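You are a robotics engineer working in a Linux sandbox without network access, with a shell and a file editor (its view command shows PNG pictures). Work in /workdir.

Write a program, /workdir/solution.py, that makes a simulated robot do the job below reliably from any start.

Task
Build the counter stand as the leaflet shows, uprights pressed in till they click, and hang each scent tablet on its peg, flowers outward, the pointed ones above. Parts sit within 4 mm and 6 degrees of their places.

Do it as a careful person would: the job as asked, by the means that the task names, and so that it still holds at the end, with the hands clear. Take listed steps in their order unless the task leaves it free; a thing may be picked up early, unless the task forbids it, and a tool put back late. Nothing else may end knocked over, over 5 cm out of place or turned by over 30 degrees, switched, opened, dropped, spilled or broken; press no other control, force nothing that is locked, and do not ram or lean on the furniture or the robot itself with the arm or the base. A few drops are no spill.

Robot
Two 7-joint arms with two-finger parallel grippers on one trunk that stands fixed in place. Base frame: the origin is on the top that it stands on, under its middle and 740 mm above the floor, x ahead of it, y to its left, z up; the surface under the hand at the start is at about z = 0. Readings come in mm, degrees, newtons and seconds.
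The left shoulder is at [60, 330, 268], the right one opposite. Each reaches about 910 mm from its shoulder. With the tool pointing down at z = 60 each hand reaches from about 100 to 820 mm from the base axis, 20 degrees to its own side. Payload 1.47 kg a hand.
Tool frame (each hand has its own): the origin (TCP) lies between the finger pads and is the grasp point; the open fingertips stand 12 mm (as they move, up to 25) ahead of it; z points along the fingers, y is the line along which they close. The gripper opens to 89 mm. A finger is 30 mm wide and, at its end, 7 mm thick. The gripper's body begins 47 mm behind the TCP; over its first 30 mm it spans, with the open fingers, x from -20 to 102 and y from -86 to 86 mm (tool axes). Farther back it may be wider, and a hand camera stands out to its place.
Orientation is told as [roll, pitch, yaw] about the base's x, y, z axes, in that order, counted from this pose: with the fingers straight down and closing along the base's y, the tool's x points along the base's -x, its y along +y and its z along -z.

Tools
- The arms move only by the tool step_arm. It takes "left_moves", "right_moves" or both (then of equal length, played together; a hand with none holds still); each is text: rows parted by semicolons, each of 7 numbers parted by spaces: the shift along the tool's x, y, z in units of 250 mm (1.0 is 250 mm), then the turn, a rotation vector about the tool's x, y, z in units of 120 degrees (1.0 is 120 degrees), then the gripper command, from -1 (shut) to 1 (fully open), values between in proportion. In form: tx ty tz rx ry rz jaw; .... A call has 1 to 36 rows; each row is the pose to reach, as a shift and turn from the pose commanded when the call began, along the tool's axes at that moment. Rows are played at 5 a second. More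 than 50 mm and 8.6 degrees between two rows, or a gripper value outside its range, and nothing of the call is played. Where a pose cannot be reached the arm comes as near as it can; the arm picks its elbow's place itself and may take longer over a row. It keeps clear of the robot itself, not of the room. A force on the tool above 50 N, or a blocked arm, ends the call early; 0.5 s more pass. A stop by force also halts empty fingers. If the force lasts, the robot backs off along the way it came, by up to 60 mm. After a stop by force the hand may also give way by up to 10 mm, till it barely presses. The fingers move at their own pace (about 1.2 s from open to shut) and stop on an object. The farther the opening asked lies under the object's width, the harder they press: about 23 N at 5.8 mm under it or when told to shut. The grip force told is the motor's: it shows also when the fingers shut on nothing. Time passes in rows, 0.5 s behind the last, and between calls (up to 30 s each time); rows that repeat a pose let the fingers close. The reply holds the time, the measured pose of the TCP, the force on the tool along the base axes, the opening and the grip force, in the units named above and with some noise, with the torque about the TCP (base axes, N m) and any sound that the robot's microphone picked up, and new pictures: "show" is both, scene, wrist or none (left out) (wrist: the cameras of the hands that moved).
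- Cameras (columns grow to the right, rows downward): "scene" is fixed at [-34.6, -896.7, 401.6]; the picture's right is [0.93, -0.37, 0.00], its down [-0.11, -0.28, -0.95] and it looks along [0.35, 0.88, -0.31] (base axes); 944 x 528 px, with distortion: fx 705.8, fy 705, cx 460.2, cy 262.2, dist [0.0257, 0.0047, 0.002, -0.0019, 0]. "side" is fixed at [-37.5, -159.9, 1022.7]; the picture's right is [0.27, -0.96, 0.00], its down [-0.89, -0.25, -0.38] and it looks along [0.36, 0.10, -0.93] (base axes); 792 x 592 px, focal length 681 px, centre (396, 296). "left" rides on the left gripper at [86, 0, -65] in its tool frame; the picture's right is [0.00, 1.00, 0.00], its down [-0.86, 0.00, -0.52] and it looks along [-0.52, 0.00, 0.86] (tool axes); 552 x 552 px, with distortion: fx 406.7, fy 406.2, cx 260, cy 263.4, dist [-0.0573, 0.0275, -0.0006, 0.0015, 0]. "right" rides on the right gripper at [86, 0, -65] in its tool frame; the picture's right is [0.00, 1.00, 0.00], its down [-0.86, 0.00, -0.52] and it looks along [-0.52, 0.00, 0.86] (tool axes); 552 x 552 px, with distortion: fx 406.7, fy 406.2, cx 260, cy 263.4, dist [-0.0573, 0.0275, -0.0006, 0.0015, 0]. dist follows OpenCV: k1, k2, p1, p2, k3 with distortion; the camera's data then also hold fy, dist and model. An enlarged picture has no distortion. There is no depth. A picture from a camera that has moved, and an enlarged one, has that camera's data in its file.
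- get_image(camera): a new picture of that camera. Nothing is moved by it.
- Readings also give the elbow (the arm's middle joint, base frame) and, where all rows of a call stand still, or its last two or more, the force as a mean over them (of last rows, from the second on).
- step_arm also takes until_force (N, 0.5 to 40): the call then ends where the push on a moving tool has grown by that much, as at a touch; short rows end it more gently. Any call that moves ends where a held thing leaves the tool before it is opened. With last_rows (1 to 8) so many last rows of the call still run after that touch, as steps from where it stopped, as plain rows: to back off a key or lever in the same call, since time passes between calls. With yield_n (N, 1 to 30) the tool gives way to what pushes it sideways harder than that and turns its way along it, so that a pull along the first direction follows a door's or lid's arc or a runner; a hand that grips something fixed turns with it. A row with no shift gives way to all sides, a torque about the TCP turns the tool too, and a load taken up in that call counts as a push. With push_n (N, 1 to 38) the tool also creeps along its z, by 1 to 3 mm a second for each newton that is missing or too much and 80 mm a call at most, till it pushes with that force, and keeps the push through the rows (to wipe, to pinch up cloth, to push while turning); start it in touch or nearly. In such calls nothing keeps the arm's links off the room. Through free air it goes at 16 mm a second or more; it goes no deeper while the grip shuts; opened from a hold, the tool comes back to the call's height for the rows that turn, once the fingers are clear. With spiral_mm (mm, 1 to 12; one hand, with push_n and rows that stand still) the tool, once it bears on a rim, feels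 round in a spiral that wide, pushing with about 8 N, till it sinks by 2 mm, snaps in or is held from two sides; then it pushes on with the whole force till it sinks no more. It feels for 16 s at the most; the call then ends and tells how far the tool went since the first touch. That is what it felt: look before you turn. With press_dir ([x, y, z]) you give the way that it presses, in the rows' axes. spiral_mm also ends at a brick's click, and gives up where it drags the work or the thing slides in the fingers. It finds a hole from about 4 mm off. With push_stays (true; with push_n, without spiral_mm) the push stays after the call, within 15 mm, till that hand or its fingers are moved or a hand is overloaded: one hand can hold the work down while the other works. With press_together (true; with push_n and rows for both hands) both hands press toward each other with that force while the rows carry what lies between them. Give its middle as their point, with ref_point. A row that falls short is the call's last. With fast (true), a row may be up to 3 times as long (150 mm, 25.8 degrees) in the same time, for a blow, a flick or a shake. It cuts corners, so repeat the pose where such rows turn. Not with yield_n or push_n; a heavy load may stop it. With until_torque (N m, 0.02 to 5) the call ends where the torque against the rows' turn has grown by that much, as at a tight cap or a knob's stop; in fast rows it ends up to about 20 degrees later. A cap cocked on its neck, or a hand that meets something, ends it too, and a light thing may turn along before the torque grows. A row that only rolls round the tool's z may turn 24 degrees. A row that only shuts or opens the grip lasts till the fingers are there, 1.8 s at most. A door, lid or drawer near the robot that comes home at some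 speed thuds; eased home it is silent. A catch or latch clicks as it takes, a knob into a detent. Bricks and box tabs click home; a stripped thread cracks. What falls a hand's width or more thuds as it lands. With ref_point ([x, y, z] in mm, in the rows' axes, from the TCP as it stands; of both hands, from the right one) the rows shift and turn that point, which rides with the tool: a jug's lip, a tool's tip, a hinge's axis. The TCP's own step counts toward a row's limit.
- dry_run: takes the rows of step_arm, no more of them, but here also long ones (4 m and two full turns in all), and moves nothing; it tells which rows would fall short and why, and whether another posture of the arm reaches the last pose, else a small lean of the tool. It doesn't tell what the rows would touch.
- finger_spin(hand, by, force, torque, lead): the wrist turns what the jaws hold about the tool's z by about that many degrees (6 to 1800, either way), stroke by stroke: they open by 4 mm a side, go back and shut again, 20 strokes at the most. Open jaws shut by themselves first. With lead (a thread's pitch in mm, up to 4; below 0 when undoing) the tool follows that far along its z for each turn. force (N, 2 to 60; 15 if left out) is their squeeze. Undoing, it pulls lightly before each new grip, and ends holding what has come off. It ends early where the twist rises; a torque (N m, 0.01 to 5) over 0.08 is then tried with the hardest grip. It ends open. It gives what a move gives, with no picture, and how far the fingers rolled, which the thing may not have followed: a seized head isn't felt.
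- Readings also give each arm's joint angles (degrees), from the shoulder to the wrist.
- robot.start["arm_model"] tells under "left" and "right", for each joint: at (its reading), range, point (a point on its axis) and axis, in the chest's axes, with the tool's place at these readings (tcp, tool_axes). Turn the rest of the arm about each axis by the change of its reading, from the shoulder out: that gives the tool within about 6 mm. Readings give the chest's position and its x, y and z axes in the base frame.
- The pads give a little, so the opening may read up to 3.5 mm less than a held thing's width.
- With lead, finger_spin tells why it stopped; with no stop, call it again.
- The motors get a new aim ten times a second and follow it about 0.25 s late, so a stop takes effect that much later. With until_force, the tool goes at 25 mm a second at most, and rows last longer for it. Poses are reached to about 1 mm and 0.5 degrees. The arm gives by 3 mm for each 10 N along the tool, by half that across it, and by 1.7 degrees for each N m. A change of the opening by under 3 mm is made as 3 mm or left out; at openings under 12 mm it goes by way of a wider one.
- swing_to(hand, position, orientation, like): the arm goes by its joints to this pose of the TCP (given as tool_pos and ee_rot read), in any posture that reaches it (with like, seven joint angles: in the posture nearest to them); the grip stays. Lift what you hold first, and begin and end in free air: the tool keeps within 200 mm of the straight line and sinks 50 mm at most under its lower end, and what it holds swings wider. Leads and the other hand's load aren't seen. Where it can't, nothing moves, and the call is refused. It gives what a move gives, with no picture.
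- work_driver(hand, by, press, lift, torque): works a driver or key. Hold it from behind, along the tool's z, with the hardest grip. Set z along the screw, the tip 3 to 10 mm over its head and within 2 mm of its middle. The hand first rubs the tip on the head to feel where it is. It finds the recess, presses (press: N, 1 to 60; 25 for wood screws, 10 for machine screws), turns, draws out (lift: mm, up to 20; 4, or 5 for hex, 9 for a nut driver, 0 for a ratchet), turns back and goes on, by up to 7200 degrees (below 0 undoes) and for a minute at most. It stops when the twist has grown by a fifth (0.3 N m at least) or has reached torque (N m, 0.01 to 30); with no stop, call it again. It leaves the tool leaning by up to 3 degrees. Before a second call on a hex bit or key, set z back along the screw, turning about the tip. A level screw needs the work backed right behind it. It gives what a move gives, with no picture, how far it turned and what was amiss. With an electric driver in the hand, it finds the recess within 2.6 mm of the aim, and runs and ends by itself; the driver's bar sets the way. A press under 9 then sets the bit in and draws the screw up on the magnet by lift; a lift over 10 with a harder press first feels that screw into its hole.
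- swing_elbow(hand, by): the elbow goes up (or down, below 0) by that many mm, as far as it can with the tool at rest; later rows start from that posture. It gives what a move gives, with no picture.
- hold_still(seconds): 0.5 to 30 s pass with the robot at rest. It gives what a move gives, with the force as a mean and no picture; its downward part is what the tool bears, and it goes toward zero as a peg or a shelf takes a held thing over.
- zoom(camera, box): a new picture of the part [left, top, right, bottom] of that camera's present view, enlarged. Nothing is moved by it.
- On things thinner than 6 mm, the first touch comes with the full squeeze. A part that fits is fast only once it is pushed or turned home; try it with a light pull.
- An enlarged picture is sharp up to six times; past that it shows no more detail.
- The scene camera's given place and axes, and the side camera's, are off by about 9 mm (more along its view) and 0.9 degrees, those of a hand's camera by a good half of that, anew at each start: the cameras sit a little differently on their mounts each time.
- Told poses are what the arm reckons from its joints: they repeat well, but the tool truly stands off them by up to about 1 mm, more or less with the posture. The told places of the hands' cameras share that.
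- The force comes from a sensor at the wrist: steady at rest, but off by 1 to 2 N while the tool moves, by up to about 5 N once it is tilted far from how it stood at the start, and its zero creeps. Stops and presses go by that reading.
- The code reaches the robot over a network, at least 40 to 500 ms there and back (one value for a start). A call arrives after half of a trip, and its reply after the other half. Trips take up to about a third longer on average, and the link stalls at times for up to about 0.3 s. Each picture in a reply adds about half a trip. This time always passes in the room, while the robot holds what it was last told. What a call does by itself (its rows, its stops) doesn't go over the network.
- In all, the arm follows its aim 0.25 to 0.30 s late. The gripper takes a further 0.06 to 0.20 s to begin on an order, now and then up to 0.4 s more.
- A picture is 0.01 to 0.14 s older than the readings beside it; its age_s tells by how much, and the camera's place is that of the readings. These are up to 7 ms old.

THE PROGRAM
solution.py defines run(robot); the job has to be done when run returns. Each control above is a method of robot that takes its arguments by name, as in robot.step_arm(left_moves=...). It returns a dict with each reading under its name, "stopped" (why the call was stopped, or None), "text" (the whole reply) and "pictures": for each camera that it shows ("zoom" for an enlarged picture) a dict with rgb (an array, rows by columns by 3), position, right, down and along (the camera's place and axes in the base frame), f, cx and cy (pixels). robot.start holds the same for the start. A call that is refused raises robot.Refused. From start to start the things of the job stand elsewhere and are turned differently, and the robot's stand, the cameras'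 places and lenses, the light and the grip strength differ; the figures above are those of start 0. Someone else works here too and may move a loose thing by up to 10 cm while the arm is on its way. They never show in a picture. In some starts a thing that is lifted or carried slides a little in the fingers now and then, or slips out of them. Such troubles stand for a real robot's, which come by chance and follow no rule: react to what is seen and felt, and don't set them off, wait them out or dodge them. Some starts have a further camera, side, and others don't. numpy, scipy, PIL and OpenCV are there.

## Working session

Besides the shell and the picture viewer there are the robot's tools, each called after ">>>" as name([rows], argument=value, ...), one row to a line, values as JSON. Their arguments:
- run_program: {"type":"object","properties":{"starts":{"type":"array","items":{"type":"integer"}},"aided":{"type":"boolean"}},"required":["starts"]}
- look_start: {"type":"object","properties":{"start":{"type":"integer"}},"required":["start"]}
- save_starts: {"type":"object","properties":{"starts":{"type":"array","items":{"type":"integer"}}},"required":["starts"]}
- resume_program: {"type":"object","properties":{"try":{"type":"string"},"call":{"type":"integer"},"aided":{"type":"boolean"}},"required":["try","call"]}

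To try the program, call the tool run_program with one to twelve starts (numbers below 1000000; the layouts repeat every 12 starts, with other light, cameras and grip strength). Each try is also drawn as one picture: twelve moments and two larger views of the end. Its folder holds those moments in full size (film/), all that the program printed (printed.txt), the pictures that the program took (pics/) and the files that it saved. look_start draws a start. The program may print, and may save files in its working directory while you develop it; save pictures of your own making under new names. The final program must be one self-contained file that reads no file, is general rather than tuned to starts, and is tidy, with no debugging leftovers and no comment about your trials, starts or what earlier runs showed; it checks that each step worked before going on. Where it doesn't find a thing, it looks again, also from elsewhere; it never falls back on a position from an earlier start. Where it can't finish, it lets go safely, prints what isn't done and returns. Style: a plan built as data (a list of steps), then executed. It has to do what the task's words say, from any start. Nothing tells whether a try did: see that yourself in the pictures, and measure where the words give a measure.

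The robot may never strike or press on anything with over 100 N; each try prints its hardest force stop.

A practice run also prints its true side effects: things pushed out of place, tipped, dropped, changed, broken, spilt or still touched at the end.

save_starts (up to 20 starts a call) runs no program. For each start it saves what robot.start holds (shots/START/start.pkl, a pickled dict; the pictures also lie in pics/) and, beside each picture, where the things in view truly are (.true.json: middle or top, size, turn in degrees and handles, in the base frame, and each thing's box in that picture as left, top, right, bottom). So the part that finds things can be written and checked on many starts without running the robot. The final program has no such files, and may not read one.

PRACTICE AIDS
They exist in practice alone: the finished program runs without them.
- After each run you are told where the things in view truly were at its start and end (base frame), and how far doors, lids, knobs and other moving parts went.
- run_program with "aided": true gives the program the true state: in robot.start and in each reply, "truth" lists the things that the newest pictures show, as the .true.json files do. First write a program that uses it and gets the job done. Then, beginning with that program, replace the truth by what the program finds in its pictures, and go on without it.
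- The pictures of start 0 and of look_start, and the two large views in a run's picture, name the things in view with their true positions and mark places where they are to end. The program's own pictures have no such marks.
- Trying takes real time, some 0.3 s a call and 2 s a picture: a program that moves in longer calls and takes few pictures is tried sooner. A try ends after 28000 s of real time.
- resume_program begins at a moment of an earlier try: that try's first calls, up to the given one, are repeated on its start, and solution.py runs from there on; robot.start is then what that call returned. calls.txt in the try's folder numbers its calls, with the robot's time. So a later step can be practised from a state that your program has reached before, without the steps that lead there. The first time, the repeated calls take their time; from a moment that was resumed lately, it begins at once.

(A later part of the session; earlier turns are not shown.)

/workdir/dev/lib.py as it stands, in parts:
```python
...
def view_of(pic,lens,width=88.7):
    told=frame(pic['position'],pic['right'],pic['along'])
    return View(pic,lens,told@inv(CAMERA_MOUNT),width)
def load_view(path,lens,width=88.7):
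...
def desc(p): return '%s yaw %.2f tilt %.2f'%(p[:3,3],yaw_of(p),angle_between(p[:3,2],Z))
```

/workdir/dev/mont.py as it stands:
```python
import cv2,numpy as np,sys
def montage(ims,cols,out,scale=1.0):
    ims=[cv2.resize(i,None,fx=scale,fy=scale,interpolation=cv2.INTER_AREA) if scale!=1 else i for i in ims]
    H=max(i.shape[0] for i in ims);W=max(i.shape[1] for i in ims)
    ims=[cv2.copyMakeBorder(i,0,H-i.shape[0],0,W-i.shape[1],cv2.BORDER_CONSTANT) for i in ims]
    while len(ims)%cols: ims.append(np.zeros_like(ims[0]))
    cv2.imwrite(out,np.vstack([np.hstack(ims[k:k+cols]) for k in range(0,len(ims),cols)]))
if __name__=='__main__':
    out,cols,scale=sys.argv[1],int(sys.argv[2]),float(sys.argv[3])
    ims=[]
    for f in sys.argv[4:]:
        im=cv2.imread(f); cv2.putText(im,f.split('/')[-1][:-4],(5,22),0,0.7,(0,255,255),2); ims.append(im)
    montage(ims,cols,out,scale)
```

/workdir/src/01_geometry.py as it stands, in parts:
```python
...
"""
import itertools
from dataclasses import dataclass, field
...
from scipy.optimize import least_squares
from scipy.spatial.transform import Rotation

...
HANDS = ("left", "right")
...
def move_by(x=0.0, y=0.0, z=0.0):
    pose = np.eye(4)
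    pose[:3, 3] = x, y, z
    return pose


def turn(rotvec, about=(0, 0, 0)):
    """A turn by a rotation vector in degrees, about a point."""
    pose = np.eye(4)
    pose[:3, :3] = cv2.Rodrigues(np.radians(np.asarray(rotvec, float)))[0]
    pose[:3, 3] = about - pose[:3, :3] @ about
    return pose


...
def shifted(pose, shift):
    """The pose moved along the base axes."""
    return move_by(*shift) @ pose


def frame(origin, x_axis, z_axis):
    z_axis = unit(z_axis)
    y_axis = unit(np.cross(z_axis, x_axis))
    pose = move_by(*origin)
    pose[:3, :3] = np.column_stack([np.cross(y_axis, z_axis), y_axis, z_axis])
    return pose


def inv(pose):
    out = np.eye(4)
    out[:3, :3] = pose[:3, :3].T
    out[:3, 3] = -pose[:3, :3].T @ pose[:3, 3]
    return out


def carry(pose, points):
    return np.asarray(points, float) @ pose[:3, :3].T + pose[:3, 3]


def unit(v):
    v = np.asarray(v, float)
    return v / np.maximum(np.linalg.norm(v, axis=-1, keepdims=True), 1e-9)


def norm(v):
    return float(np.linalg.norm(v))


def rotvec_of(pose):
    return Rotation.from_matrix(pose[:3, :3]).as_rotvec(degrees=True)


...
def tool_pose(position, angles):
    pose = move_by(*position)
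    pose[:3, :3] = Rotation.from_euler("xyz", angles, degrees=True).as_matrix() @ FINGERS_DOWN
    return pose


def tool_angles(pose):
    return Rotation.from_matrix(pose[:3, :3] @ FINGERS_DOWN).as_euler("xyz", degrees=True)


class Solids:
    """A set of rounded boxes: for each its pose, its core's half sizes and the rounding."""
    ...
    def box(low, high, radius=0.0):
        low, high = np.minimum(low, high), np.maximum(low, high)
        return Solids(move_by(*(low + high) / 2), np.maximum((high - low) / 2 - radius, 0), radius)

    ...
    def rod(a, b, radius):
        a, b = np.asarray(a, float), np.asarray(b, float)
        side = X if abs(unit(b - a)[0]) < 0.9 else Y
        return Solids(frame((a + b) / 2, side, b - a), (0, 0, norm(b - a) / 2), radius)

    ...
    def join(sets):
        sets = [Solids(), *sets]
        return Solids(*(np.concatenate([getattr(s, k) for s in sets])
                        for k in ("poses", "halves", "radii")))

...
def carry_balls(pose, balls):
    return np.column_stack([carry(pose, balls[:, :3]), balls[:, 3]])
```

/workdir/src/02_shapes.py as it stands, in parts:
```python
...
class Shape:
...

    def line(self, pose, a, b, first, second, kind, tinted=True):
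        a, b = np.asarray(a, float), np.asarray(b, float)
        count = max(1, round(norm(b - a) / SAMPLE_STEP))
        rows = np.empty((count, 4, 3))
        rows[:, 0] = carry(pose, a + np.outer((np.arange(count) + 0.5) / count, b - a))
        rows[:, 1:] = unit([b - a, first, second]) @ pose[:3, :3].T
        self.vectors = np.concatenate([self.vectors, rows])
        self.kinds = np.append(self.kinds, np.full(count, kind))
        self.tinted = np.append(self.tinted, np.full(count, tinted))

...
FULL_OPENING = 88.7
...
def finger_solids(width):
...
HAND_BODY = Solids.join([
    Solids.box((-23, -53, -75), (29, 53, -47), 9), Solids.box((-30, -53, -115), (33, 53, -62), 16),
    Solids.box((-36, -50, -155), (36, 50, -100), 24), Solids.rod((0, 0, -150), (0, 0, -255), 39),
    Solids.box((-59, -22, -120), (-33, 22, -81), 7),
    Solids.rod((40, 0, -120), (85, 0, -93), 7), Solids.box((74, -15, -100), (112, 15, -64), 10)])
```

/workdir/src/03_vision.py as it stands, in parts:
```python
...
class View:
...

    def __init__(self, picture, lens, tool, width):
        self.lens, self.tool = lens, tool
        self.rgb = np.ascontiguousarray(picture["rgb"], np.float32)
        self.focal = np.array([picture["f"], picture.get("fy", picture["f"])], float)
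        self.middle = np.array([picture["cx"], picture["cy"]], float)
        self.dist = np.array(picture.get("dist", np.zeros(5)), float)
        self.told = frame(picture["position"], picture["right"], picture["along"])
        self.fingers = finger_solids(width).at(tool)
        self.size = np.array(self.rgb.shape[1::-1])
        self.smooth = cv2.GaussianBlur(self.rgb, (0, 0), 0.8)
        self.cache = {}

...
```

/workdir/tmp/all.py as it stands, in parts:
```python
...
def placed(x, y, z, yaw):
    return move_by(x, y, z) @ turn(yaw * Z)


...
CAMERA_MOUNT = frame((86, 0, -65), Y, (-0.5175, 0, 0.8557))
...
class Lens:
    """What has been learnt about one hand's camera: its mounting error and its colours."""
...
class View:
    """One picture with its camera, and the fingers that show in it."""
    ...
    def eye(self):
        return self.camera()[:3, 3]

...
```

```bash
cd /workdir; cat > src/05_arm.py <<'E'


# ---------------------------------------------------------------- the arms

SHOULDER, UPPER_ARM, ELBOW, WRIST, FLANGE = 1, 2, 3, 5, 6   # joints whose points are used
SWIVELS = (0, -18, 18, -36, 36, -54, 54)
LIMIT_MARGIN = np.array([6, 8, 8, 5, 8, 12, 5])
HAND_BALLS = HAND_BODY.balls(26) + (0, 0, 0, 2.0)


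class Arm:
    """One arm: its kinematics, what it last read, and what it was last told."""

    def __init__(self, name, start):
        model, axes = start["arm_model"][name], start["chest axes"]
        chest = frame(start["chest position"], axes[0], axes[2])
        self.name, self.lens = name, Lens()
        self.rest = np.array(model["at"], float)
        self.low, self.high = np.array(model["range"], float).T
        self.points = carry(chest, model["point"])
        self.axes = unit(model["axis"]) @ chest[:3, :3].T
        self.rest_tool = chest @ frame(model["tcp"], model["tool_axes"][0], model["tool_axes"][2])
        self.cross = np.cross(np.eye(3), self.axes[:, None])
        self.shoulder = self.points[SHOULDER]
        foot = self.shoulder * (1, 1, 0)
        self.column = Solids.join([Solids.rod(foot, foot + 190 * Z, 50),
                                   Solids.box(foot - (85, 58, 0), foot + (60, 58, 14)),
                                   Solids.rod(self.shoulder - 40 * Z, self.shoulder, 72)])
        self.read(start)
        self.aim, self.opening = self.tool, FULL_OPENING
        self.held = self.grip = None

    def read(self, reply):
        def reading(key):
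            return np.array(reply[f"{self.name}_{key}"], float)
        self.tool = tool_pose(reading("tool_pos"), reading("ee_rot"))
        self.joints, self.force = reading("joint angles"), reading("contact_force")
        self.width = float(reading("grip_width"))

    def chain(self, joints):
        """For rows of joint angles: the tool's poses, and the joints' points and axes."""
        a = np.radians(np.atleast_2d(joints) - self.rest)[..., None, None]
        turns = np.eye(3) + np.sin(a) * self.cross + (1 - np.cos(a)) * (self.cross @ self.cross)
        links = np.tile(np.eye(4), (len(a), 7, 1, 1))
        links[..., :3, :3] = turns
        links[..., :3, 3] = self.points - (turns @ self.points[..., None])[..., 0]
        for k in range(1, 7):
            links[:, k] = links[:, k - 1] @ links[:, k]
        points = (links[..., :3, :3] @ self.points[..., None])[..., 0] + links[..., :3, 3]
        axes = (links[..., :3, :3] @ self.axes[..., None])[..., 0]
        return links[:, 6] @ self.rest_tool, points, axes

    def solve(self, joints, pose, swivels=None, rounds=8):
        """Least joint steps to the pose, as the arm takes them, and which rows get there."""
        for _ in range(rounds):
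            tools, points, axes = self.chain(joints)
            turns = Rotation.from_matrix(pose[:3, :3] @ tools[:, :3, :3].transpose(0, 2, 1))
            error = np.hstack([(pose[:3, 3] - tools[:, :3, 3]) / 500, turns.as_rotvec()])
            reached = np.abs(error).max(1) < 5e-4
            slopes = np.dstack([np.cross(axes, tools[:, None, :3, 3] - points) / 500, axes])
            if swivels is not None:
                reach = unit(points[:, WRIST] - self.shoulder)
                level = unit(np.cross(Z, reach))
                a = np.radians(swivels)[:, None]
                across = np.cos(a) * level + np.sin(a) * np.cross(reach, level)
                elbow = np.cross(axes, points[:, ELBOW, None] - points) * (np.arange(7) < 3)[:, None]
                slopes = np.dstack([slopes, np.einsum("njk,nk->nj", elbow, across) / 500])
                error = np.c_[error, np.einsum("nk,nk->n", self.shoulder - points[:, ELBOW], across) / 500]
            elif reached.all():
                break
            normal = slopes.transpose(0, 2, 1) @ slopes + 1e-4 * np.eye(error.shape[1])
            step = np.degrees(slopes @ np.linalg.solve(normal, error[..., None]))[..., 0]
            joints = joints + step / np.maximum(np.abs(step).max(1, keepdims=True) / 25, 1)
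        return joints, reached

    def postures(self, pose):
        """Elbow-up postures for the pose, with the elbow swung to several sides."""
        offset = pose[:3, 3] - self.shoulder
        if norm(offset - 245 * pose[:3, 2]) > 715:
            return np.zeros((0, 7))
        seed = np.array([0, np.interp(norm(offset[:2]), (250, 700), (-40, 40)), 0,
                         np.interp(norm(offset[:2]), (250, 700), (150, 60)), 0, 80, 0])
        seed[0] = np.degrees(np.arctan2(offset[1], offset[0])) * self.axes[0, 2]
        rolled = np.tile(seed, (12, 1))
        rolled[:, 6] = np.arange(-180, 180, 30)
        seed = rolled[(self.chain(rolled)[0][:, :3, :3] * pose[:3, :3]).sum((1, 2)).argmax()]
        joints, _ = self.solve(np.tile(seed, (len(SWIVELS), 1)), pose, SWIVELS, 11)
        joints, reached = self.solve(joints, pose)
        joints[:, ::2] = (joints[:, ::2] + 180) % 360 - 180
        return joints[reached & (self.leeway(joints) > 0)]

    def leeway(self, joints):
        """Degrees to spare before a joint nears its limit, or the arm its full stretch."""
        spare = (np.minimum(joints - self.low, self.high - joints) - LIMIT_MARGIN).min(-1)
        return np.minimum(spare, np.minimum(joints[..., 3] - 16, joints[..., 5] - 12))

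    def follow(self, joints, poses):
        """The joint paths through the poses, from those of the postures that can follow them."""
        paths = joints[:, None]
        for pose in poses:
            if len(paths):
                joints, reached = self.solve(paths[:, -1], pose)
                good = reached & (self.leeway(joints) > 0) & (np.abs(joints - paths[:, -1]).max(1) < 20)
                paths = np.concatenate([paths, joints[:, None]], 1)[good]
        return list(paths[:, 1:])

    def links(self, joints):
        """The tool's poses, and the arm's links as rods: two ends and a radius each."""
        tools, p, axes = self.chain(joints)
        forearm = p[:, WRIST] + axes[:, 4] * ((p[:, ELBOW] - p[:, WRIST]) * axes[:, 4]).sum(1)[:, None]
        return tools, [(p[:, SHOULDER], p[:, UPPER_ARM], 62), (p[:, ELBOW], forearm, 74),
                       (forearm, p[:, WRIST], 58),
                       (p[:, WRIST] - 25 * axes[:, 5], p[:, WRIST] + 25 * axes[:, 5], 54)]

    def hand(self, opening, load=None):
        """Balls, in the tool's axes, that fill the hand and a load given as (shape, grip)."""
        balls = [HAND_BALLS, finger_balls(round(opening))]
        return np.vstack(balls + ([carry_balls(load[1], load[0].balls)] if load else []))

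    @property
    def load(self):
        return (self.held.shape, self.grip) if self.held else None

    def solids(self):
        tools, rods = self.links(self.joints)
        hand = [HAND_BODY, finger_solids(self.width)] + ([self.load[0].solids.at(self.grip)] if self.held else [])
        return Solids.join([self.column, Solids.join(hand).at(tools[0])]
                           + [Solids.rod(a[0], b[0], radius + 8) for a, b, radius in rods])

    def gaps(self, path, room, hand=None):
        """The clearance at each posture of a path: of the links, and of the hand's balls if given."""
        tools, rods = self.links(path)
        balls = np.concatenate([np.dstack([a[:, None] + np.linspace(0, 1, 7)[:, None] * (b - a)[:, None],
                                           np.full((len(a), 7), radius)]) for a, b, radius in rods], 1)
        for k, tool in enumerate(tools):
            gap = room.gap(balls[k])
            if hand is not None:
                at = carry_balls(tool, hand)
                upper = Solids.rod(rods[0][0][k], rods[0][1][k], 55)
                gap = min(gap, room.gap(at), Solids.join([self.column, upper]).gap(at))
            yield gap


@functools.cache
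def finger_balls(opening):
    return finger_solids(opening).balls()


def between(start, end, step=20.0, angle=6.0):
    """Poses at even steps along the straight way from start to end, without the start."""
    shift, rotvec = end[:3, 3] - start[:3, 3], rotvec_of(end @ inv(start))
    count = int(max(np.ceil(norm(shift) / step), np.ceil(norm(rotvec) / angle), 1))
    return [move_by(*shift * t) @ turn(rotvec * t, start[:3, 3]) @ start
            for t in np.arange(1, count + 1) / count]


def through(poses, step=20.0, angle=6.0):
    return [poses[0]] + [p for a, b in zip(poses, poses[1:]) for p in between(a, b, step, angle)]


def hand_gap(hand, poses, room):
    """The least clearance of the hand's balls along the poses."""
    least = np.inf
    for pose in through(poses, 7.0, 3.0)[::-1]:
        least = min(least, room.gap(carry_balls(pose, hand)))
        if least < 0:
            break
    return least


def line_up(arm, poses, room):
    """The best joint path for straight moves through the poses, or None."""
    way = through(poses[::-1])
    paths = arm.follow(arm.postures(way[0]), way)

    def cost(path):
        return (0.04 * np.abs(path[-1] - arm.joints).max() + 0.1 * np.abs(path[0, [2, 4]]).mean()
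                - min(arm.leeway(path).min(), 20))
    for path in sorted(paths, key=cost):
        if all(gap > 6 for gap in arm.gaps(path, room)):
            return path[::-1]
    return None


def swing_is_clear(arm, start, end, room, hand, wanted):
    """Whether the even joint move between two postures keeps the wanted clearance."""
    count = int(np.abs((end - start) * (1, 1, 0.8, 0.8, 0.5, 0.5, 0.3)).sum() / 3) + 3
    path = np.linspace(start, end, count)
    tools = arm.chain(path)[0]
    order = np.argsort(np.arange(count) * 0.618 % 1)
    return all(gap >= wanted(tools[k]) for k, gap in zip(order, arm.gaps(path[order], room, hand)))


def route(arm, goal, room, hand, clearance=22.0):
    """Postures to swing through to the goal, by the shortest clear way that is found, or None."""
    ends = np.array([arm.joints, goal])
    tools = arm.chain(ends)[0]
    at_ends = list(arm.gaps(ends, room, hand))

    def wanted(tool):
        return min(clearance, *(gap - 2 + 0.12 * norm(tool[:3, 3] - end[:3, 3])
                                for gap, end in zip(at_ends, tools)))
    if swing_is_clear(arm, *ends, room, hand, wanted):
        return [goal]
    nodes, random = list(ends), np.random.default_rng(0)
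    for joints, tool, lift in itertools.chain(*(zip(ends, tools, [k] * 2) for k in (50, 110, 190, 280))):
        nodes += [path[-1] for path in arm.follow(joints[None], between(tool, shifted(tool, lift * Z), 40))]
    for _ in range(60):
        a, b = (nodes[k] for k in random.integers(len(nodes), size=2))
        node = a + (b - a) * random.random() + random.normal(size=7) * (14, 12, 6, 12, 6, 10, 25)
        if arm.leeway(node) > 0 and next(arm.gaps(node, room, hand)) >= clearance:
            nodes.append(node)
    nodes = np.array(nodes)
    cost = np.linalg.norm((nodes[:, None] - nodes) * (1, 1, 1, 1, 0.6, 0.6, 0.4), axis=-1) + 25
    cost[0, 1] = cost[1, 0] = 0
    clear = set()
    for _ in range(250):
        before = dijkstra(cost, indices=0, return_predecessors=True)[1]
        if before[1] < 0:
            break
        stops = [1]
        while stops[0]:
            stops.insert(0, before[stops[0]])
        for leg in (leg for leg in zip(stops, stops[1:]) if leg not in clear):
            if not swing_is_clear(arm, *nodes[list(leg)], room, hand, wanted):
                cost[leg] = cost[leg[::-1]] = 0
                break
            clear.add(leg)
        else:
            return list(nodes[stops[1:]])
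    return None


def short_legs(arm, start, end):
    """Splits a joint move till the tool stays near the straight line of each piece."""
    places = arm.chain(np.linspace(start, end, 9))[0][:, :3, 3]
    bulge = np.linalg.norm(places - np.linspace(places[0], places[-1], 9), axis=1).max()
    if bulge < 90 and places[:, 2].min() > places[[0, -1], 2].min() - 25:
        return [end]
    middle = (start + end) / 2
    return short_legs(arm, start, middle) + short_legs(arm, middle, end)


class Setback(Exception):
    """Something didn't go as planned; the step is taken up again from what is then seen."""


class Rig:
    """The robot's controls, in terms of poses."""

    def __init__(self, robot):
        self.robot = robot
        self.arms = [Arm(name, robot.start) for name in HANDS]

    def other(self, arm):
        return next(other for other in self.arms if other is not arm)

    def note(self, reply):
        for arm in self.arms:
            arm.read(reply)
        return reply

    def play(self, arm, poses, **options):
        """One call of step_arm through these poses."""
        rows = []
        for pose in poses:
            change = inv(arm.aim) @ pose
            values = [*change[:3, 3] / 250, *rotvec_of(change) / 120, 2 * arm.opening / FULL_OPENING - 1]
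            rows.append(" ".join(f"{value:.5f}" for value in values))
        try:
            reply = self.note(self.robot.step_arm(**{arm.name + "_moves": ";".join(rows)}, **options))
        except self.robot.Refused as refusal:
            raise Setback(f"a move was refused: {refusal}") from refusal
        way = through([arm.aim, *poses], 0.5)
        arm.aim = poses[-1]
        if reply["stopped"] or "push_n" in options:
            arm.aim = min(way, key=lambda pose: norm(pose[:3, 3] - arm.tool[:3, 3]))
        if "push_n" in options or norm(arm.aim[:3, 3] - arm.tool[:3, 3]) > 4:
            arm.aim = shifted(arm.aim, arm.tool[:3, 3] - arm.aim[:3, 3])
        return reply

    def glide(self, arm, *poses, step=25.0, **options):
        """Straight moves through the poses; the reply tells whether a force ended them."""
        way = through([arm.aim, *poses], step, 6.0)[1:]
        for first in range(0, len(way), 36):
            reply = self.play(arm, way[first:first + 36], **options)
            if reply["stopped"]:
                break
        return reply

    def set_fingers(self, arm, opening):
        arm.opening = min(opening, FULL_OPENING)
        return self.play(arm, [arm.aim] * 2)

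    def swing(self, arm, joints, pose):
        try:
            reply = self.note(self.robot.swing_to(
                hand=arm.name, position=pose[:3, 3].tolist(), orientation=tool_angles(pose).tolist(),
                like=joints.tolist()))
        except self.robot.Refused as refusal:
            raise Setback(f"a swing was refused: {refusal}") from refusal
        arm.aim = arm.tool if reply["stopped"] else pose
        if reply["stopped"]:
            raise Setback(f"a swing was stopped: {reply['stopped']}")

    def travel(self, arm, joints, pose, room):
        """Takes the arm through free air to a posture, with the tool at the pose."""
        stops = route(arm, joints, room, arm.hand(arm.width, arm.load))
        if stops is None:
            raise Setback("no clear way was found for the arm")
        legs = [leg for a, b in zip([arm.joints] + stops, stops) for leg in short_legs(arm, a, b)]
        for leg in legs[:-1]:
            self.swing(arm, leg, arm.chain(leg)[0][0])
        self.swing(arm, joints, pose)

    def picture(self, arm, around=None):
        """A view from the hand's camera; enlarged about the given points, if that shows more."""
        reply = self.note(self.robot.get_image(camera=arm.name))
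        return View(reply["pictures"][arm.name], arm.lens, arm.tool, arm.width)
E
sed -i 's/^import itertools/import functools\nimport itertools/; s/^from scipy.spatial.transform import Rotation/from scipy.sparse.csgraph import dijkstra\nfrom scipy.spatial.transform import Rotation/' src/01_geometry.py
python3 - <<'E'
import re
s=open('/workdir/src/02_shapes.py').read()
s=s.replace('''    def line(self, pose, a, b,''','''    @functools.cached_property
    def balls(self):
        return self.solids.balls()

    def line(self, pose, a, b,''',1)
open('/workdir/src/02_shapes.py','w').write(s)
E
cat > dev/t3.py <<'E'
from lib import *
st=pickle.load(open('shots/0/start.pkl','rb'))
print(len(HAND_BALLS),len(finger_balls(40)))
for h,s in(('left',1),('right',-1)):
    a=Arm(h,st); print(desc(a.chain(a.joints)[0][0]),desc(a.tool),a.chain(a.joints)[1][0,3],st[h+'_elbow'])
    for p,o in(((400,100*s,50),(0,0,90)),((260,330*s,50),(0,0,0)),((700,100*s,30),(0,0,-90)),((400,-200*s,250),(0,0,0)),((400,330*s,100),(0,0,0))):
        t=time.time(); Q=a.postures(tool_pose(p,o)); print(p,o,round(time.time()-t,4)); print(np.round(Q))
    break
E
python3 dev/t3.py; grep -n "get_image\|zoom" solution.py | head -5; python3 - <<'E'
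import pickle
L=pickle.load(open('/workdir/runs/004_start0/log.pkl','rb')); print(type(L),len(L),{k:type(v) for k,v in L[8].items()})
E
```

```text
63 90
[437.13 152.02 269.89] yaw 179.99 tilt 179.97 [437.3 151.7 269.6] yaw 180.00 tilt 180.00 [ 60.07 345.67 565.19] [60.0, 345.0, 565.1]
(400, 100, 50) (0, 0, 90) 0.0038
[[  34.    8.   -0.  141.    0.   31.  -56.]
 [ 147.  -20. -115.  140.  -32.   36.  -33.]
 [ -79.  -20.  115.  140.   32.   36.  -79.]
 [ 136.  -37. -103.  137.  -53.   47.  -18.]
 [ -68.  -37.  103.  137.   53.   47.  -94.]
 [ 132.  -54.  -96.  135.  -67.   61.  -10.]
 [ -64.  -54.   96.  136.   67.   61. -102.]]
(260, 330, 50) (0, 0, 0) 0.0033
[]
(700, 100, 30) (0, 0, -90) 0.0033
[[ 20.  56.  -0.  66.   0.  58. 110.]
 [  7.  58.  21.  65. -21.  60. 119.]
 [ 32.  58. -21.  65.  21.  60. 100.]
 [ -3.  64.  41.  64. -40.  66. 127.]
 [ 43.  64. -41.  64.  40.  66.  92.]
 [-10.  71.  59.  62. -58.  73. 133.]
 [ 49.  71. -59.  62.  58.  73.  87.]]
(400, -200, 250) (0, 0, 0) 0.0034
[[  57.   33.   -0.   68.    0.   79. -123.]
 [  39.   36.   29.   68.  -17.   81. -114.]
 [  76.   36.  -29.   68.   17.   81. -131.]
 [  26.   43.   53.   67.  -33.   85. -106.]
 [  88.   43.  -53.   67.   33.   85. -139.]
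 [  20.   52.   72.   65.  -48.   92. -100.]
 [  94.   52.  -72.   65.   49.   92. -145.]]
(400, 330, 100) (0, 0, 0) 0.0033
[[  54.  -21.  -56.  152.  -26.   43. -160.]
 [ -54.  -21.   56.  152.   26.   43.  160.]
 [  71.  -36.  -73.  150.  -46.   52. -146.]
 [ -71.  -36.   73.  150.   46.   52.  146.]
 [  78.  -53.  -77.  148.  -59.   65. -136.]
 [ -78.  -53.   77.  148.   59.   65.  136.]]
85:    robot.zoom(camera='right',box=[130,290,390,550])
<class 'list'> 9 {'tag': <class 'str'>, 'pic': <class 'dict'>, 'state': <class 'dict'>}
```

```bash
cd /workdir; python3 - <<'E'
s=open('/workdir/src/05_arm.py').read()
a=s.index("        seed = np.array([0, np.interp"); b=s.index("        joints, reached = self.solve(joints, pose)\n        joints[:, ::2]")
s=s[:a]+'''        radius, seeds = norm(offset[:2]), []
        for wrist in ((0, 70), (180, -50)):
            rolled = np.array([(np.degrees(np.arctan2(offset[1], offset[0])) * self.axes[0, 2],
                                np.interp(radius, (250, 700), (-40, 40)), 0,
                                np.interp(radius, (250, 700), (150, 60)), *wrist, roll)
                               for roll in range(-180, 180, 30)])
            best = (self.chain(rolled)[0][:, :3, :3] * pose[:3, :3]).sum((1, 2)).argmax()
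            seeds += [rolled[best]] * len(SWIVELS)
        joints, _ = self.solve(np.array(seeds), pose, SWIVELS * 2, 11)
'''+s[b:]
s=s.replace("return np.minimum(spare, np.minimum(joints[..., 3] - 16, joints[..., 5] - 12))","return np.minimum(spare, joints[..., 3] - 20)")
s=s.replace('''"""Elbow-up postures for the pose, with the elbow swung to several sides."""''','''"""Elbow-up postures for the pose, with the elbow swung aside and the wrist either way."""''')
open('/workdir/src/05_arm.py','w').write(s)
E
cat > dev/t3.py <<'E'
from lib import *
st=pickle.load(open('shots/0/start.pkl','rb'))
a=Arm('right',st)
for p,o in(((260,-330,50),(0,-12,0)),((220,-330,50),(0,-12,0)),((170,-330,50),(0,25,180)),((170,-330,50),(0,0,180)),((170,-330,50),(0,-25,180)),((400,-330,100),(0,0,0))):
    t=time.time(); Q=a.postures(tool_pose(p,o)); print(p,o,round(time.time()-t,4)); print(np.round(Q))
E
python3 dev/t3.py
```

```text
(260, -330, 50) (0, -12, 0) 0.0045
[[ -68.  -26.   44.  171. -124.  -28.  -75.]
 [  68.  -26.  -44.  171.  124.  -28.   75.]
 [ -86.  -42.   61.  175. -107.  -44.  -91.]
 [  86.  -42.  -61.  175.  107.  -44.   92.]
 [ -95.  -58.   70.  176.  -98.  -61.  -97.]
 [  95.  -58.  -70.  176.   98.  -61.   97.]]
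(220, -330, 50) (0, -12, 0) 0.0051
[]
(170, -330, 50) (0, 25, 180) 0.0049
[]
(170, -330, 50) (0, 0, 180) 0.0049
[[ -59.  -29.   39.  174. -147.  -34.  128.]
 [  59.  -29.  -39.  174.  147.  -34. -128.]]
(170, -330, 50) (0, -25, 180) 0.0037
[[ -40.  -45.   54.  176.   36.   69.  -27.]
 [  40.  -45.  -54.  176.  -36.   69.   27.]
 [ -51.  -59.   69.  174.   48.   80.  -38.]
 [  51.  -59.  -69.  174.  -48.   80.   38.]
 [-125.  -20.  118.  153. -160.  -45.  153.]
 [ 125.  -20. -118.  153.  160.  -45. -153.]
 [-112.  -37.   99.  155. -143.  -52.  130.]
 [ 112.  -37.  -99.  155.  143.  -52. -130.]
 [-108.  -54.   92.  158. -131.  -63.  113.]
 [ 108.  -54.  -92.  158.  131.  -63. -113.]]
(400, -330, 100) (0, 0, 0) 0.0036
[[ -54.  -21.   56.  152.   26.   43.  160.]
 [  54.  -21.  -56.  152.  -26.   43. -160.]
 [ -71.  -36.   73.  150.   46.   52.  146.]
 [  71.  -36.  -73.  150.  -46.   52. -146.]
 [ -78.  -53.   77.  148.   59.   65.  136.]
 [  78.  -53.  -77.  148.  -59.   65. -136.]
 [  46.   22.  -56.  123. -155.  -47.  -25.]
 [ -45.   22.   56.  123.  155.  -47.   25.]
 [-120.  -36.  102.  126. -135.  -55.  -46.]
 [ 120.  -36. -102.  126.  135.  -55.   46.]
 [-117.  -52.   91.  129. -120.  -67.  -59.]
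 [ 117.  -52.  -91.  129.  120.  -67.   59.]]
```

```bash
cd /workdir; cat > dev/hooks.py <<'E'


# ---- development only: logs every call
import pickle as _pickle, time as _time, traceback as _tb
np.set_printoptions(suppress=True, precision=1, linewidth=220)
class _Spy:
    def __init__(s, robot):
        s._r = robot; s.start = robot.start; s.Refused = robot.Refused; s.log = []; s.last = robot.start
        s.log.append(('start', {}, s._slim(robot.start)))
    def _slim(s, r):
        r = dict(r); r['pictures'] = {k: dict(p, rgb=cv2.imencode('.png', np.asarray(p['rgb'], np.uint8))[1]) for k, p in r.get('pictures', {}).items() if k not in ('scene', 'side')}
        return r
    def __getattr__(s, name):
        def call(**kw):
            try: r = getattr(s._r, name)(**kw)
            except s.Refused as e:
                s.log.append((name, kw, str(e))); print('   REFUSED', len(s.log) - 1, name, str(e)[:300]); raise
            s.log.append((name, kw, s._slim(r))); s.last = r
            if name == 'swing_to':
                d = np.array(r[kw['hand'] + '_joint angles']) - kw['like']
                if np.abs(d).max() > 3: print('   swing off', len(s.log) - 1, np.array(kw['like']), d)
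            return r
        return call
_run = run
def run(robot):
    global SPY
    SPY = _Spy(robot); t = _time.process_time()
    try: _run(SPY)
    except Exception: print(_tb.format_exc())
    print('calls', len(SPY.log) - 1, 'robot time', SPY.last['time_s'], 'cpu', round(_time.process_time() - t))
    _pickle.dump(SPY.log, open('log.pkl', 'wb'))
E
cat > dev/survey0.py <<'E'

ROOM0 = Solids.join([Solids.box((170,-900,-50),(900,900,215)), Solids.box((450,-900,0),(900,900,320)), Solids.box((640,-1200,0),(900,1200,1500)),
   Solids.box((-150,-55,0),(85,55,125)), Solids.box((-150,-45,0),(30,45,1200))])
def aimed(target, distance, yaw, pitch, ray=(0, -0.1)):
    tool = turn(yaw * Z) @ tool_pose((0, 0, 0), (0, pitch, 0))
    return shifted(tool, target - carry(tool @ CAMERA_MOUNT, distance * unit((*ray, 1))))
def go(rig, arm, poses, room):
    room = Solids.join([room, rig.other(arm).solids()]); best = []
    for k,pose in enumerate(poses):
        hand = arm.hand(arm.width)
        for q in arm.postures(pose):
            if next(arm.gaps(q, room, hand)) > 15:
                best.append((np.abs((q - arm.joints)*(1,1,1,1,1,1,.5)).sum() + 15*k - 3*min(arm.leeway(q), 15), k, q))
    if not best: print('no view', arm.name, poses[0][:3,3]); return False
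    _, k, q = min(best, key=lambda b: b[0])
    try: rig.travel(arm, q, poses[k], room)
    except Setback as e: print(e); return False
    return True
def park(rig, arm, room):
    s = np.sign(arm.shoulder[1])
    go(rig, arm, [tool_pose(arm.shoulder*(1,1,0) + (130, s*330, 400), (0, 0, y)) for y in (0,-40*s, 140*s)], room)
def run(robot):
    rig = Rig(robot); tags=[]
    truth = {t['name']:t for t in robot.start.get('truth',[])}
    for arm in rig.arms:
        p = arm.aim[:3,3]; rig.glide(arm, shifted(arm.aim, (min(0, 370-p[0]), 0, 390-p[2])), step=45)
    L,R = rig.arms
    park(rig, R, ROOM0)
    def pic(arm,tag):
        rig.picture(arm); tags.append((len(SPY.log)-1,tag))
        for t in SPY.last.get('truth',[]): truth[t['name']]=t; alltruth[tuple(t['centre'])]=t
    alltruth={}
    for arm in (L,R):
        s = np.sign(arm.shoulder[1])
        for x,y,pitch in ((280,370,25),(510,340,3),(480,40,0),(210,50,28)):
            if go(rig, arm, [aimed((x,y*s,0), d, yaw, pitch) for d in (540,600) for yaw in (0,-20,20)], ROOM0): pic(arm,'survey')
        b = truth['marble stand base']; B = placed(*b['centre'][:2],0,b['yaw'])
        solids=[Solids.box(-np.array(t['size'])/2-10,np.array(t['size'])/2+10).at(placed(*t['centre'],t['yaw'])) for t in alltruth.values()]
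        room = Solids.join(solids+[Solids.box((170,-900,-50),(900,900,20)), Solids.box((450,-900,0),(900,900,320)), Solids(ROOM0.poses[2:],ROOM0.halves[2:],ROOM0.radii[2:])])
        for x,d,yaw,pitch in ((0,380,-40,-5),(0,380,-90,25),(-100,230,-70,0),(100,230,70,0),(0,380,90,25),(0,380,40,-5)):
            tgt = carry(B,(x,0,24))
            if go(rig, arm, [aimed(tgt, d*k, yaw+dy, pitch+dp) for k in (1,1.2,1.5) for dy in (0,-20,20) for dp in (0,-12)], room): pic(arm,'calib')
        def mean(word): return np.mean([t['centre'] for t in alltruth.values() if word in t['name']],0)
        for word,d,yaw,pitch in ((('upright',380,0,0),('upright',380,-70,0),('sign',250,0,0),('plain',330,90,10)) if arm is L else (('tablet',300,0,5),('tablet',300,60,5),('tablet',330,-70,5))):
            if go(rig, arm, [aimed(mean(word), d*k, yaw+dy, pitch+dp) for k in (1,1.2,1.5) for dy in (0,-20,20) for dp in (0,-12,12)], room): pic(arm,word)
        if arm is L: park(rig, L, room)
    _pickle.dump((tags,list(alltruth.values())),open('tags.pkl','wb'))
E
cat src/0[1-5]*.py dev/survey0.py dev/hooks.py > solution.py
```

```text
(no output)
```

>>> run_program(starts=[1,2], aided=true)

```text
start 1: the program crashed; ended at 11 s after 6 calls; force stops 0; side effects: none; picture: runs/007_start1/film.png
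truly, at the start (base frame, mm): marble stand base middle [271.0, 79.0, 12.0], turned -113.0 degrees; plain peg rail middle [93.0, 68.0, 11.0], turned -85.0 degrees; arched scent tablet middle [397.0, -239.0, 37.0], turned -75.0 degrees; arched scent tablet middle [276.0, -202.0, 37.0], turned -75.0 degrees; arched scent tablet middle [430.0, -160.0, 37.0], turned -75.0 degrees; arched scent tablet middle [345.0, -254.0, 37.0], turned -75.0 degrees; slotted peg rail middle [462.0, 143.0, 11.0], turned -89.0 degrees; pointed scent tablet middle [293.0, -267.0, 37.0], turned -75.0 degrees; pointed scent tablet middle [448.0, -226.0, 37.0], turned -75.0 degrees; pointed scent tablet middle [327.0, -188.0, 37.0], turned -75.0 degrees; pointed scent tablet middle [379.0, -174.0, 37.0], turned -75.0 degrees; header sign middle [194.0, 337.0, 31.0], turned -58.0 degrees; short upright middle [326.0, 393.0, 65.0], turned -104.0 degrees; short upright middle [313.0, 339.0, 65.0], turned -104.0 degrees; tall upright middle [375.0, 381.0, 107.0], turned -104.0 degrees; tall upright middle [361.0, 327.0, 107.0], turned -104.0 degrees
truly, at the end (base frame, mm): marble stand base middle [271.0, 79.0, 12.0], turned -113.0 degrees; plain peg rail middle [93.0, 68.0, 11.0], turned -85.0 degrees; arched scent tablet middle [397.0, -239.0, 37.0], turned -75.0 degrees; arched scent tablet middle [276.0, -202.0, 37.0], turned -75.0 degrees; arched scent tablet middle [430.0, -160.0, 37.0], turned -75.0 degrees; arched scent tablet middle [345.0, -254.0, 37.0], turned -75.0 degrees; slotted peg rail middle [462.0, 143.0, 11.0], turned -89.0 degrees; pointed scent tablet middle [293.0, -267.0, 37.0], turned -75.0 degrees; pointed scent tablet middle [448.0, -226.0, 37.0], turned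 -75.0 degrees; pointed scent tablet middle [327.0, -188.0, 37.0], turned -75.0 degrees; pointed scent tablet middle [379.0, -174.0, 37.0], turned -75.0 degrees; header sign middle [194.0, 337.0, 31.0], turned -58.0 degrees; short upright middle [326.0, 393.0, 65.0], turned -104.0 degrees; short upright middle [313.0, 339.0, 65.0], turned -104.0 degrees; tall upright middle [375.0, 381.0, 107.0], turned -104.0 degrees; tall upright middle [361.0, 327.0, 107.0], turned -104.0 degrees
   swing off 4 [ -68.5  -22.1    0.   110.4    0.    91.6 -108.5] [ 3.5 -0.3 -2.8  0.2 -0.9  0.1  0.8]
Traceback (most recent call last):
  File "solution.py", line 1070, in run
    try: _run(SPY)
         ~~~~^^^^^
  File "solution.py", line 1031, in run
    if go(rig, arm, [aimed((x,y*s,0), d, yaw, pitch) for d in (540,600) for yaw in (0,-20,20)], ROOM0): pic(arm,'survey')
                                                                                                        ~~~^^^^^^^^^^^^^^
  File "solution.py", line 1025, in pic
    rig.picture(arm); tags.append((len(SPY.log)-1,tag))
    ~~~~~~~~~~~^^^^^
  File "solution.py", line 994, in picture
    reply = self.note(self.robot.get_image(camera=arm.name))
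  File "solution.py", line 936, in note
    arm.read(reply)
    ~~~~~~~~^^^^^^^
  File "solution.py", line 710, in read
    self.tool = tool_pose(reading("tool_pos"), reading("ee_rot"))
                          ~~~~~~~^^^^^^^^^^^^
  File "solution.py", line 709, in reading
    return np.array(reply[f"{self.name}_{key}"], float)
                    ~~~~~^^^^^^^^^^^^^^^^^^^^^^
KeyError: 'left_tool_pos'

Traceback (most recent call last):
  File "solution.py", line 1072, in run
    print('calls', len(SPY.log) - 1, 'robot time', SPY.last['time_s'], 'cpu', round(_time.process_time() - t))
                                                   ~~~~~~~~^^^^^^^^^^
KeyError: 'time_s'

start 2: the program crashed; ended at 9 s after 6 calls; force stops 0; side effects: none; picture: runs/007_start2/film.png
truly, at the start (base frame, mm): marble stand base middle [360.0, -24.0, 12.0], turned -86.0 degrees; plain peg rail middle [157.0, 8.0, 11.0], turned -112.0 degrees; arched scent tablet middle [373.0, -340.0, 37.0], turned -80.0 degrees; arched scent tablet middle [256.0, -291.0, 37.0], turned -80.0 degrees; arched scent tablet middle [414.0, -264.0, 37.0], turned -80.0 degrees; arched scent tablet middle [320.0, -349.0, 37.0], turned -80.0 degrees; slotted peg rail middle [540.0, 192.0, 11.0], turned 80.0 degrees; pointed scent tablet middle [267.0, -358.0, 37.0], turned -80.0 degrees; pointed scent tablet middle [425.0, -331.0, 37.0], turned -80.0 degrees; pointed scent tablet middle [308.0, -282.0, 37.0], turned -80.0 degrees; pointed scent tablet middle [361.0, -273.0, 37.0], turned -80.0 degrees; header sign middle [194.0, 248.0, 31.0], turned -103.0 degrees; short upright middle [395.0, 242.0, 65.0], turned -97.0 degrees; short upright middle [388.0, 186.0, 65.0], turned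 -97.0 degrees; tall upright middle [445.0, 236.0, 107.0], turned -97.0 degrees; tall upright middle [438.0, 180.0, 107.0], turned -97.0 degrees
truly, at the end (base frame, mm): marble stand base middle [360.0, -24.0, 12.0], turned -86.0 degrees; plain peg rail middle [157.0, 8.0, 11.0], turned -112.0 degrees; arched scent tablet middle [373.0, -340.0, 37.0], turned -80.0 degrees; arched scent tablet middle [256.0, -291.0, 37.0], turned -80.0 degrees; arched scent tablet middle [414.0, -264.0, 37.0], turned -80.0 degrees; arched scent tablet middle [320.0, -349.0, 37.0], turned -80.0 degrees; slotted peg rail middle [540.0, 192.0, 11.0], turned 80.0 degrees; pointed scent tablet middle [267.0, -358.0, 37.0], turned -80.0 degrees; pointed scent tablet middle [425.0, -331.0, 37.0], turned -80.0 degrees; pointed scent tablet middle [308.0, -282.0, 37.0], turned -80.0 degrees; pointed scent tablet middle [361.0, -273.0, 37.0], turned -80.0 degrees; header sign middle [194.0, 248.0, 31.0], turned -103.0 degrees; short upright middle [395.0, 242.0, 65.0], turned -97.0 degrees; short upright middle [388.0, 186.0, 65.0], turned -97.0 degrees; tall upright middle [445.0, 236.0, 107.0], turned -97.0 degrees; tall upright middle [438.0, 180.0, 107.0], turned -97.0 degrees
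Traceback (most recent call last):
  File "solution.py", line 1070, in run
    try: _run(SPY)
         ~~~~^^^^^
  File "solution.py", line 1031, in run
    if go(rig, arm, [aimed((x,y*s,0), d, yaw, pitch) for d in (540,600) for yaw in (0,-20,20)], ROOM0): pic(arm,'survey')
                                                                                                        ~~~^^^^^^^^^^^^^^
  File "solution.py", line 1025, in pic
    rig.picture(arm); tags.append((len(SPY.log)-1,tag))
    ~~~~~~~~~~~^^^^^
  File "solution.py", line 994, in picture
    reply = self.note(self.robot.get_image(camera=arm.name))
  File "solution.py", line 936, in note
    arm.read(reply)
    ~~~~~~~~^^^^^^^
  File "solution.py", line 710, in read
    self.tool = tool_pose(reading("tool_pos"), reading("ee_rot"))
                          ~~~~~~~^^^^^^^^^^^^
  File "solution.py", line 709, in reading
    return np.array(reply[f"{self.name}_{key}"], float)
                    ~~~~~^^^^^^^^^^^^^^^^^^^^^^
KeyError: 'left_tool_pos'

Traceback (most recent call last):
  File "solution.py", line 1072, in run
    print('calls', len(SPY.log) - 1, 'robot time', SPY.last['time_s'], 'cpu', round(_time.process_time() - t))
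                                                   ~~~~~~~~^^^^^^^^^^
KeyError: 'time_s'
```

```bash
cd /workdir; python3 - <<'E'
s=open('src/05_arm.py').read()
s=s[:s.index("    def picture(self")]+'''    def picture(self, arm):
        return View(self.robot.get_image(camera=arm.name)["pictures"][arm.name], arm.lens, arm.width)
'''
open('src/05_arm.py','w').write(s)
s=open('src/03_vision.py').read()
s=s.replace('''    def __init__(self, picture, lens, tool, width):
        self.lens, self.tool = lens, tool
''','''    def __init__(self, picture, lens, width, tool=None):
        self.lens = lens
''').replace('''        self.fingers = finger_solids(width).at(tool)
''','''        self.tool = self.told @ inv(CAMERA_MOUNT) if tool is None else tool
        self.fingers = finger_solids(width).at(self.tool)
''')
open('src/03_vision.py','w').write(s)
s=open('dev/lib.py').read()
s=s.replace("return View(pic,lens,told@inv(CAMERA_MOUNT),width)","return View(pic,lens,width)")
open('dev/lib.py','w').write(s)
s=open('dev/hooks.py').read()
s=s.replace("s.last = r\n","s.last = {**s.last, **r}\n")
open('dev/hooks.py','w').write(s)
E
cat src/0[1-5]*.py dev/survey0.py dev/hooks.py > solution.py
```

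```text
(no output)
```

>>> run_program(starts=[15], aided=true)

```text
start 15: the program ran to its end; ended at 129 s after 71 calls; force stops 0; side effects: none; picture: runs/008_start15/film.png
truly, at the start (base frame, mm): marble stand base middle [414.0, -17.0, 12.0], turned -96.0 degrees; plain peg rail middle [222.0, -10.0, 11.0], turned -120.0 degrees; arched scent tablet middle [345.0, -352.0, 37.0], turned -105.0 degrees; arched scent tablet middle [260.0, -258.0, 37.0], turned -105.0 degrees; arched scent tablet middle [414.0, -300.0, 37.0], turned -105.0 degrees; arched scent tablet middle [293.0, -338.0, 37.0], turned -105.0 degrees; slotted peg rail middle [559.0, 169.0, 11.0], turned 102.0 degrees; pointed scent tablet middle [242.0, -324.0, 37.0], turned -105.0 degrees; pointed scent tablet middle [396.0, -366.0, 37.0], turned -105.0 degrees; pointed scent tablet middle [311.0, -272.0, 37.0], turned -105.0 degrees; pointed scent tablet middle [363.0, -286.0, 37.0], turned -105.0 degrees; header sign middle [276.0, 277.0, 31.0], turned -87.0 degrees; short upright middle [378.0, 278.0, 65.0], turned -99.0 degrees; short upright middle [369.0, 222.0, 65.0], turned -99.0 degrees; tall upright middle [428.0, 269.0, 107.0], turned -99.0 degrees; tall upright middle [418.0, 214.0, 107.0], turned -99.0 degrees
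truly, at the end (base frame, mm): marble stand base middle [414.0, -17.0, 12.0], turned -96.0 degrees; plain peg rail middle [222.0, -10.0, 11.0], turned -120.0 degrees; arched scent tablet middle [345.0, -352.0, 37.0], turned -105.0 degrees; arched scent tablet middle [260.0, -258.0, 37.0], turned -105.0 degrees; arched scent tablet middle [414.0, -300.0, 37.0], turned -105.0 degrees; arched scent tablet middle [293.0, -338.0, 37.0], turned -105.0 degrees; slotted peg rail middle [559.0, 169.0, 11.0], turned 102.0 degrees; pointed scent tablet middle [242.0, -324.0, 37.0], turned -105.0 degrees; pointed scent tablet middle [396.0, -366.0, 37.0], turned -105.0 degrees; pointed scent tablet middle [311.0, -272.0, 37.0], turned -105.0 degrees; pointed scent tablet middle [363.0, -286.0, 37.0], turned -105.0 degrees; header sign middle [276.0, 277.0, 31.0], turned -87.0 degrees; short upright middle [378.0, 278.0, 65.0], turned -99.0 degrees; short upright middle [369.0, 222.0, 65.0], turned -99.0 degrees; tall upright middle [428.0, 269.0, 107.0], turned -99.0 degrees; tall upright middle [418.0, 214.0, 107.0], turned -99.0 degrees
   swing off 15 [ 99.2  -8.4 -39.  107.1 -10.8  86.6 -52.1] [-4.5  0.6  4.1 -0.1  0.6 -0.1 -0.7]
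   swing off 16 [ 95.1  16.  -59.4  78.4   3.2 101.1 126.1] [-3.9 -1.8  5.7  0.1 -2.  -0.3  1.5]
   swing off 18 [ 25.9 -37.1  -0.2 130.7   5.   75.5 154.9] [-3.1  0.1  2.2 -0.1  1.4  0.1 -1.1]
   swing off 22 [ 63.4  27.   -0.   85.5 -11.5  72.7 -62.7] [-3.1  0.   4.  -0.  -1.9  0.2  1.3]
   swing off 24 [ 59.    7.3  -0.3  81.3   1.   95.6 -96.3] [-2.9 -0.3  3.1  0.4 -0.5 -0.4  0.5]
   swing off 27 [ 58.4   3.9  -0.  101.4  -5.1  75.5 -80.3] [-4.2 -0.1  4.4  0.2 -0.4 -0.1  0.3]
   swing off 47 [  38.1   -3.1    0.2   85.6   19.4  118.7 -135.5] [ 5.9  0.  -5.5 -0.1 -0.5 -0.   0.2]
   swing off 49 [ 55.9  -1.7   0.3 108.   -5.1  74.4 -82.4] [-5.8  0.   5.8 -0.1  0.1  0.  -0.2]
   swing off 53 [ 57.2  -1.6  -8.  101.8   6.3  81.3 -61.2] [-12.   -0.1  11.8   0.    0.5  -0.   -0.1]
   swing off 59 [ 42.1 -47.2   1.1 126.2  -0.2  80.  163.6] [-4.3 -0.   2.1 -0.2  2.5  0.1 -2.4]
   swing off 60 [ 44.2   4.2  -0.1  85.   -9.4  99.8 133.2] [-4.6 -0.   4.6  0.  -0.3 -0.1  0.1]
   swing off 69 [-39.1 -54.2  31.7 138.4  24.   89.6  16.5] [ 3.   1.7 -1.4 -0.  -1.8 -0.8  2.1]
   swing off 70 [ -32.9  -50.3   27.9  143.8   25.2   86.5 -127.1] [ 4.7  1.8 -3.1  0.2 -2.3 -1.4  2.7]
calls 71 robot time 128.2 cpu 5
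```

```bash
cd /workdir; ls runs | tail -2
```

```text
007_start2
008_start15
```

```bash
cd /workdir; cat >> dev/lib.py <<'E'
def load_run(d):
    L=pickle.load(open(glob.glob(f'/workdir/runs/{d}*/log.pkl')[0],'rb'))
    for n,kw,r in L:
        if isinstance(r,dict):
            for p in r['pictures'].values(): p['rgb']=cv2.imdecode(p['rgb'],1)
    return L
def load_survey(d):
    L=load_run(d); tags,truth=pickle.load(open(glob.glob(f'/workdir/runs/{d}*/tags.pkl')[0],'rb'))
    lens={h:Lens() for h in HANDS}; V=[]
    for i,tag in tags:
        (h,p),=L[i][2]['pictures'].items(); v=View(p,lens[h],88.7); v.tag,v.hand=tag,h; V.append(v)
    return V,lens,truth
def bgr(v): return v.rgb.astype(np.uint8)[...,::-1].copy()
E
python3 - <<'E'
import sys; sys.path.insert(0,'/workdir/dev')
from lib import *
V,lens,truth=load_survey('008')
print([(v.hand[0],v.tag) for v in V])
montage([bgr(v) for v in V],7,'/workdir/tmp/a.png',0.5)
E
```

```text
[('l', 'survey'), ('l', 'survey'), ('l', 'survey'), ('l', 'survey'), ('l', 'calib'), ('l', 'calib'), ('l', 'calib'), ('l', 'calib'), ('l', 'calib'), ('l', 'calib'), ('l', 'upright'), ('l', 'upright'), ('l', 'sign'), ('l', 'plain'), ('r', 'survey'), ('r', 'survey'), ('r', 'survey'), ('r', 'survey'), ('r', 'calib'), ('r', 'calib'), ('r', 'calib'), ('r', 'calib'), ('r', 'calib'), ('r', 'calib'), ('r', 'tablet'), ('r', 'tablet'), ('r', 'tablet')]
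```

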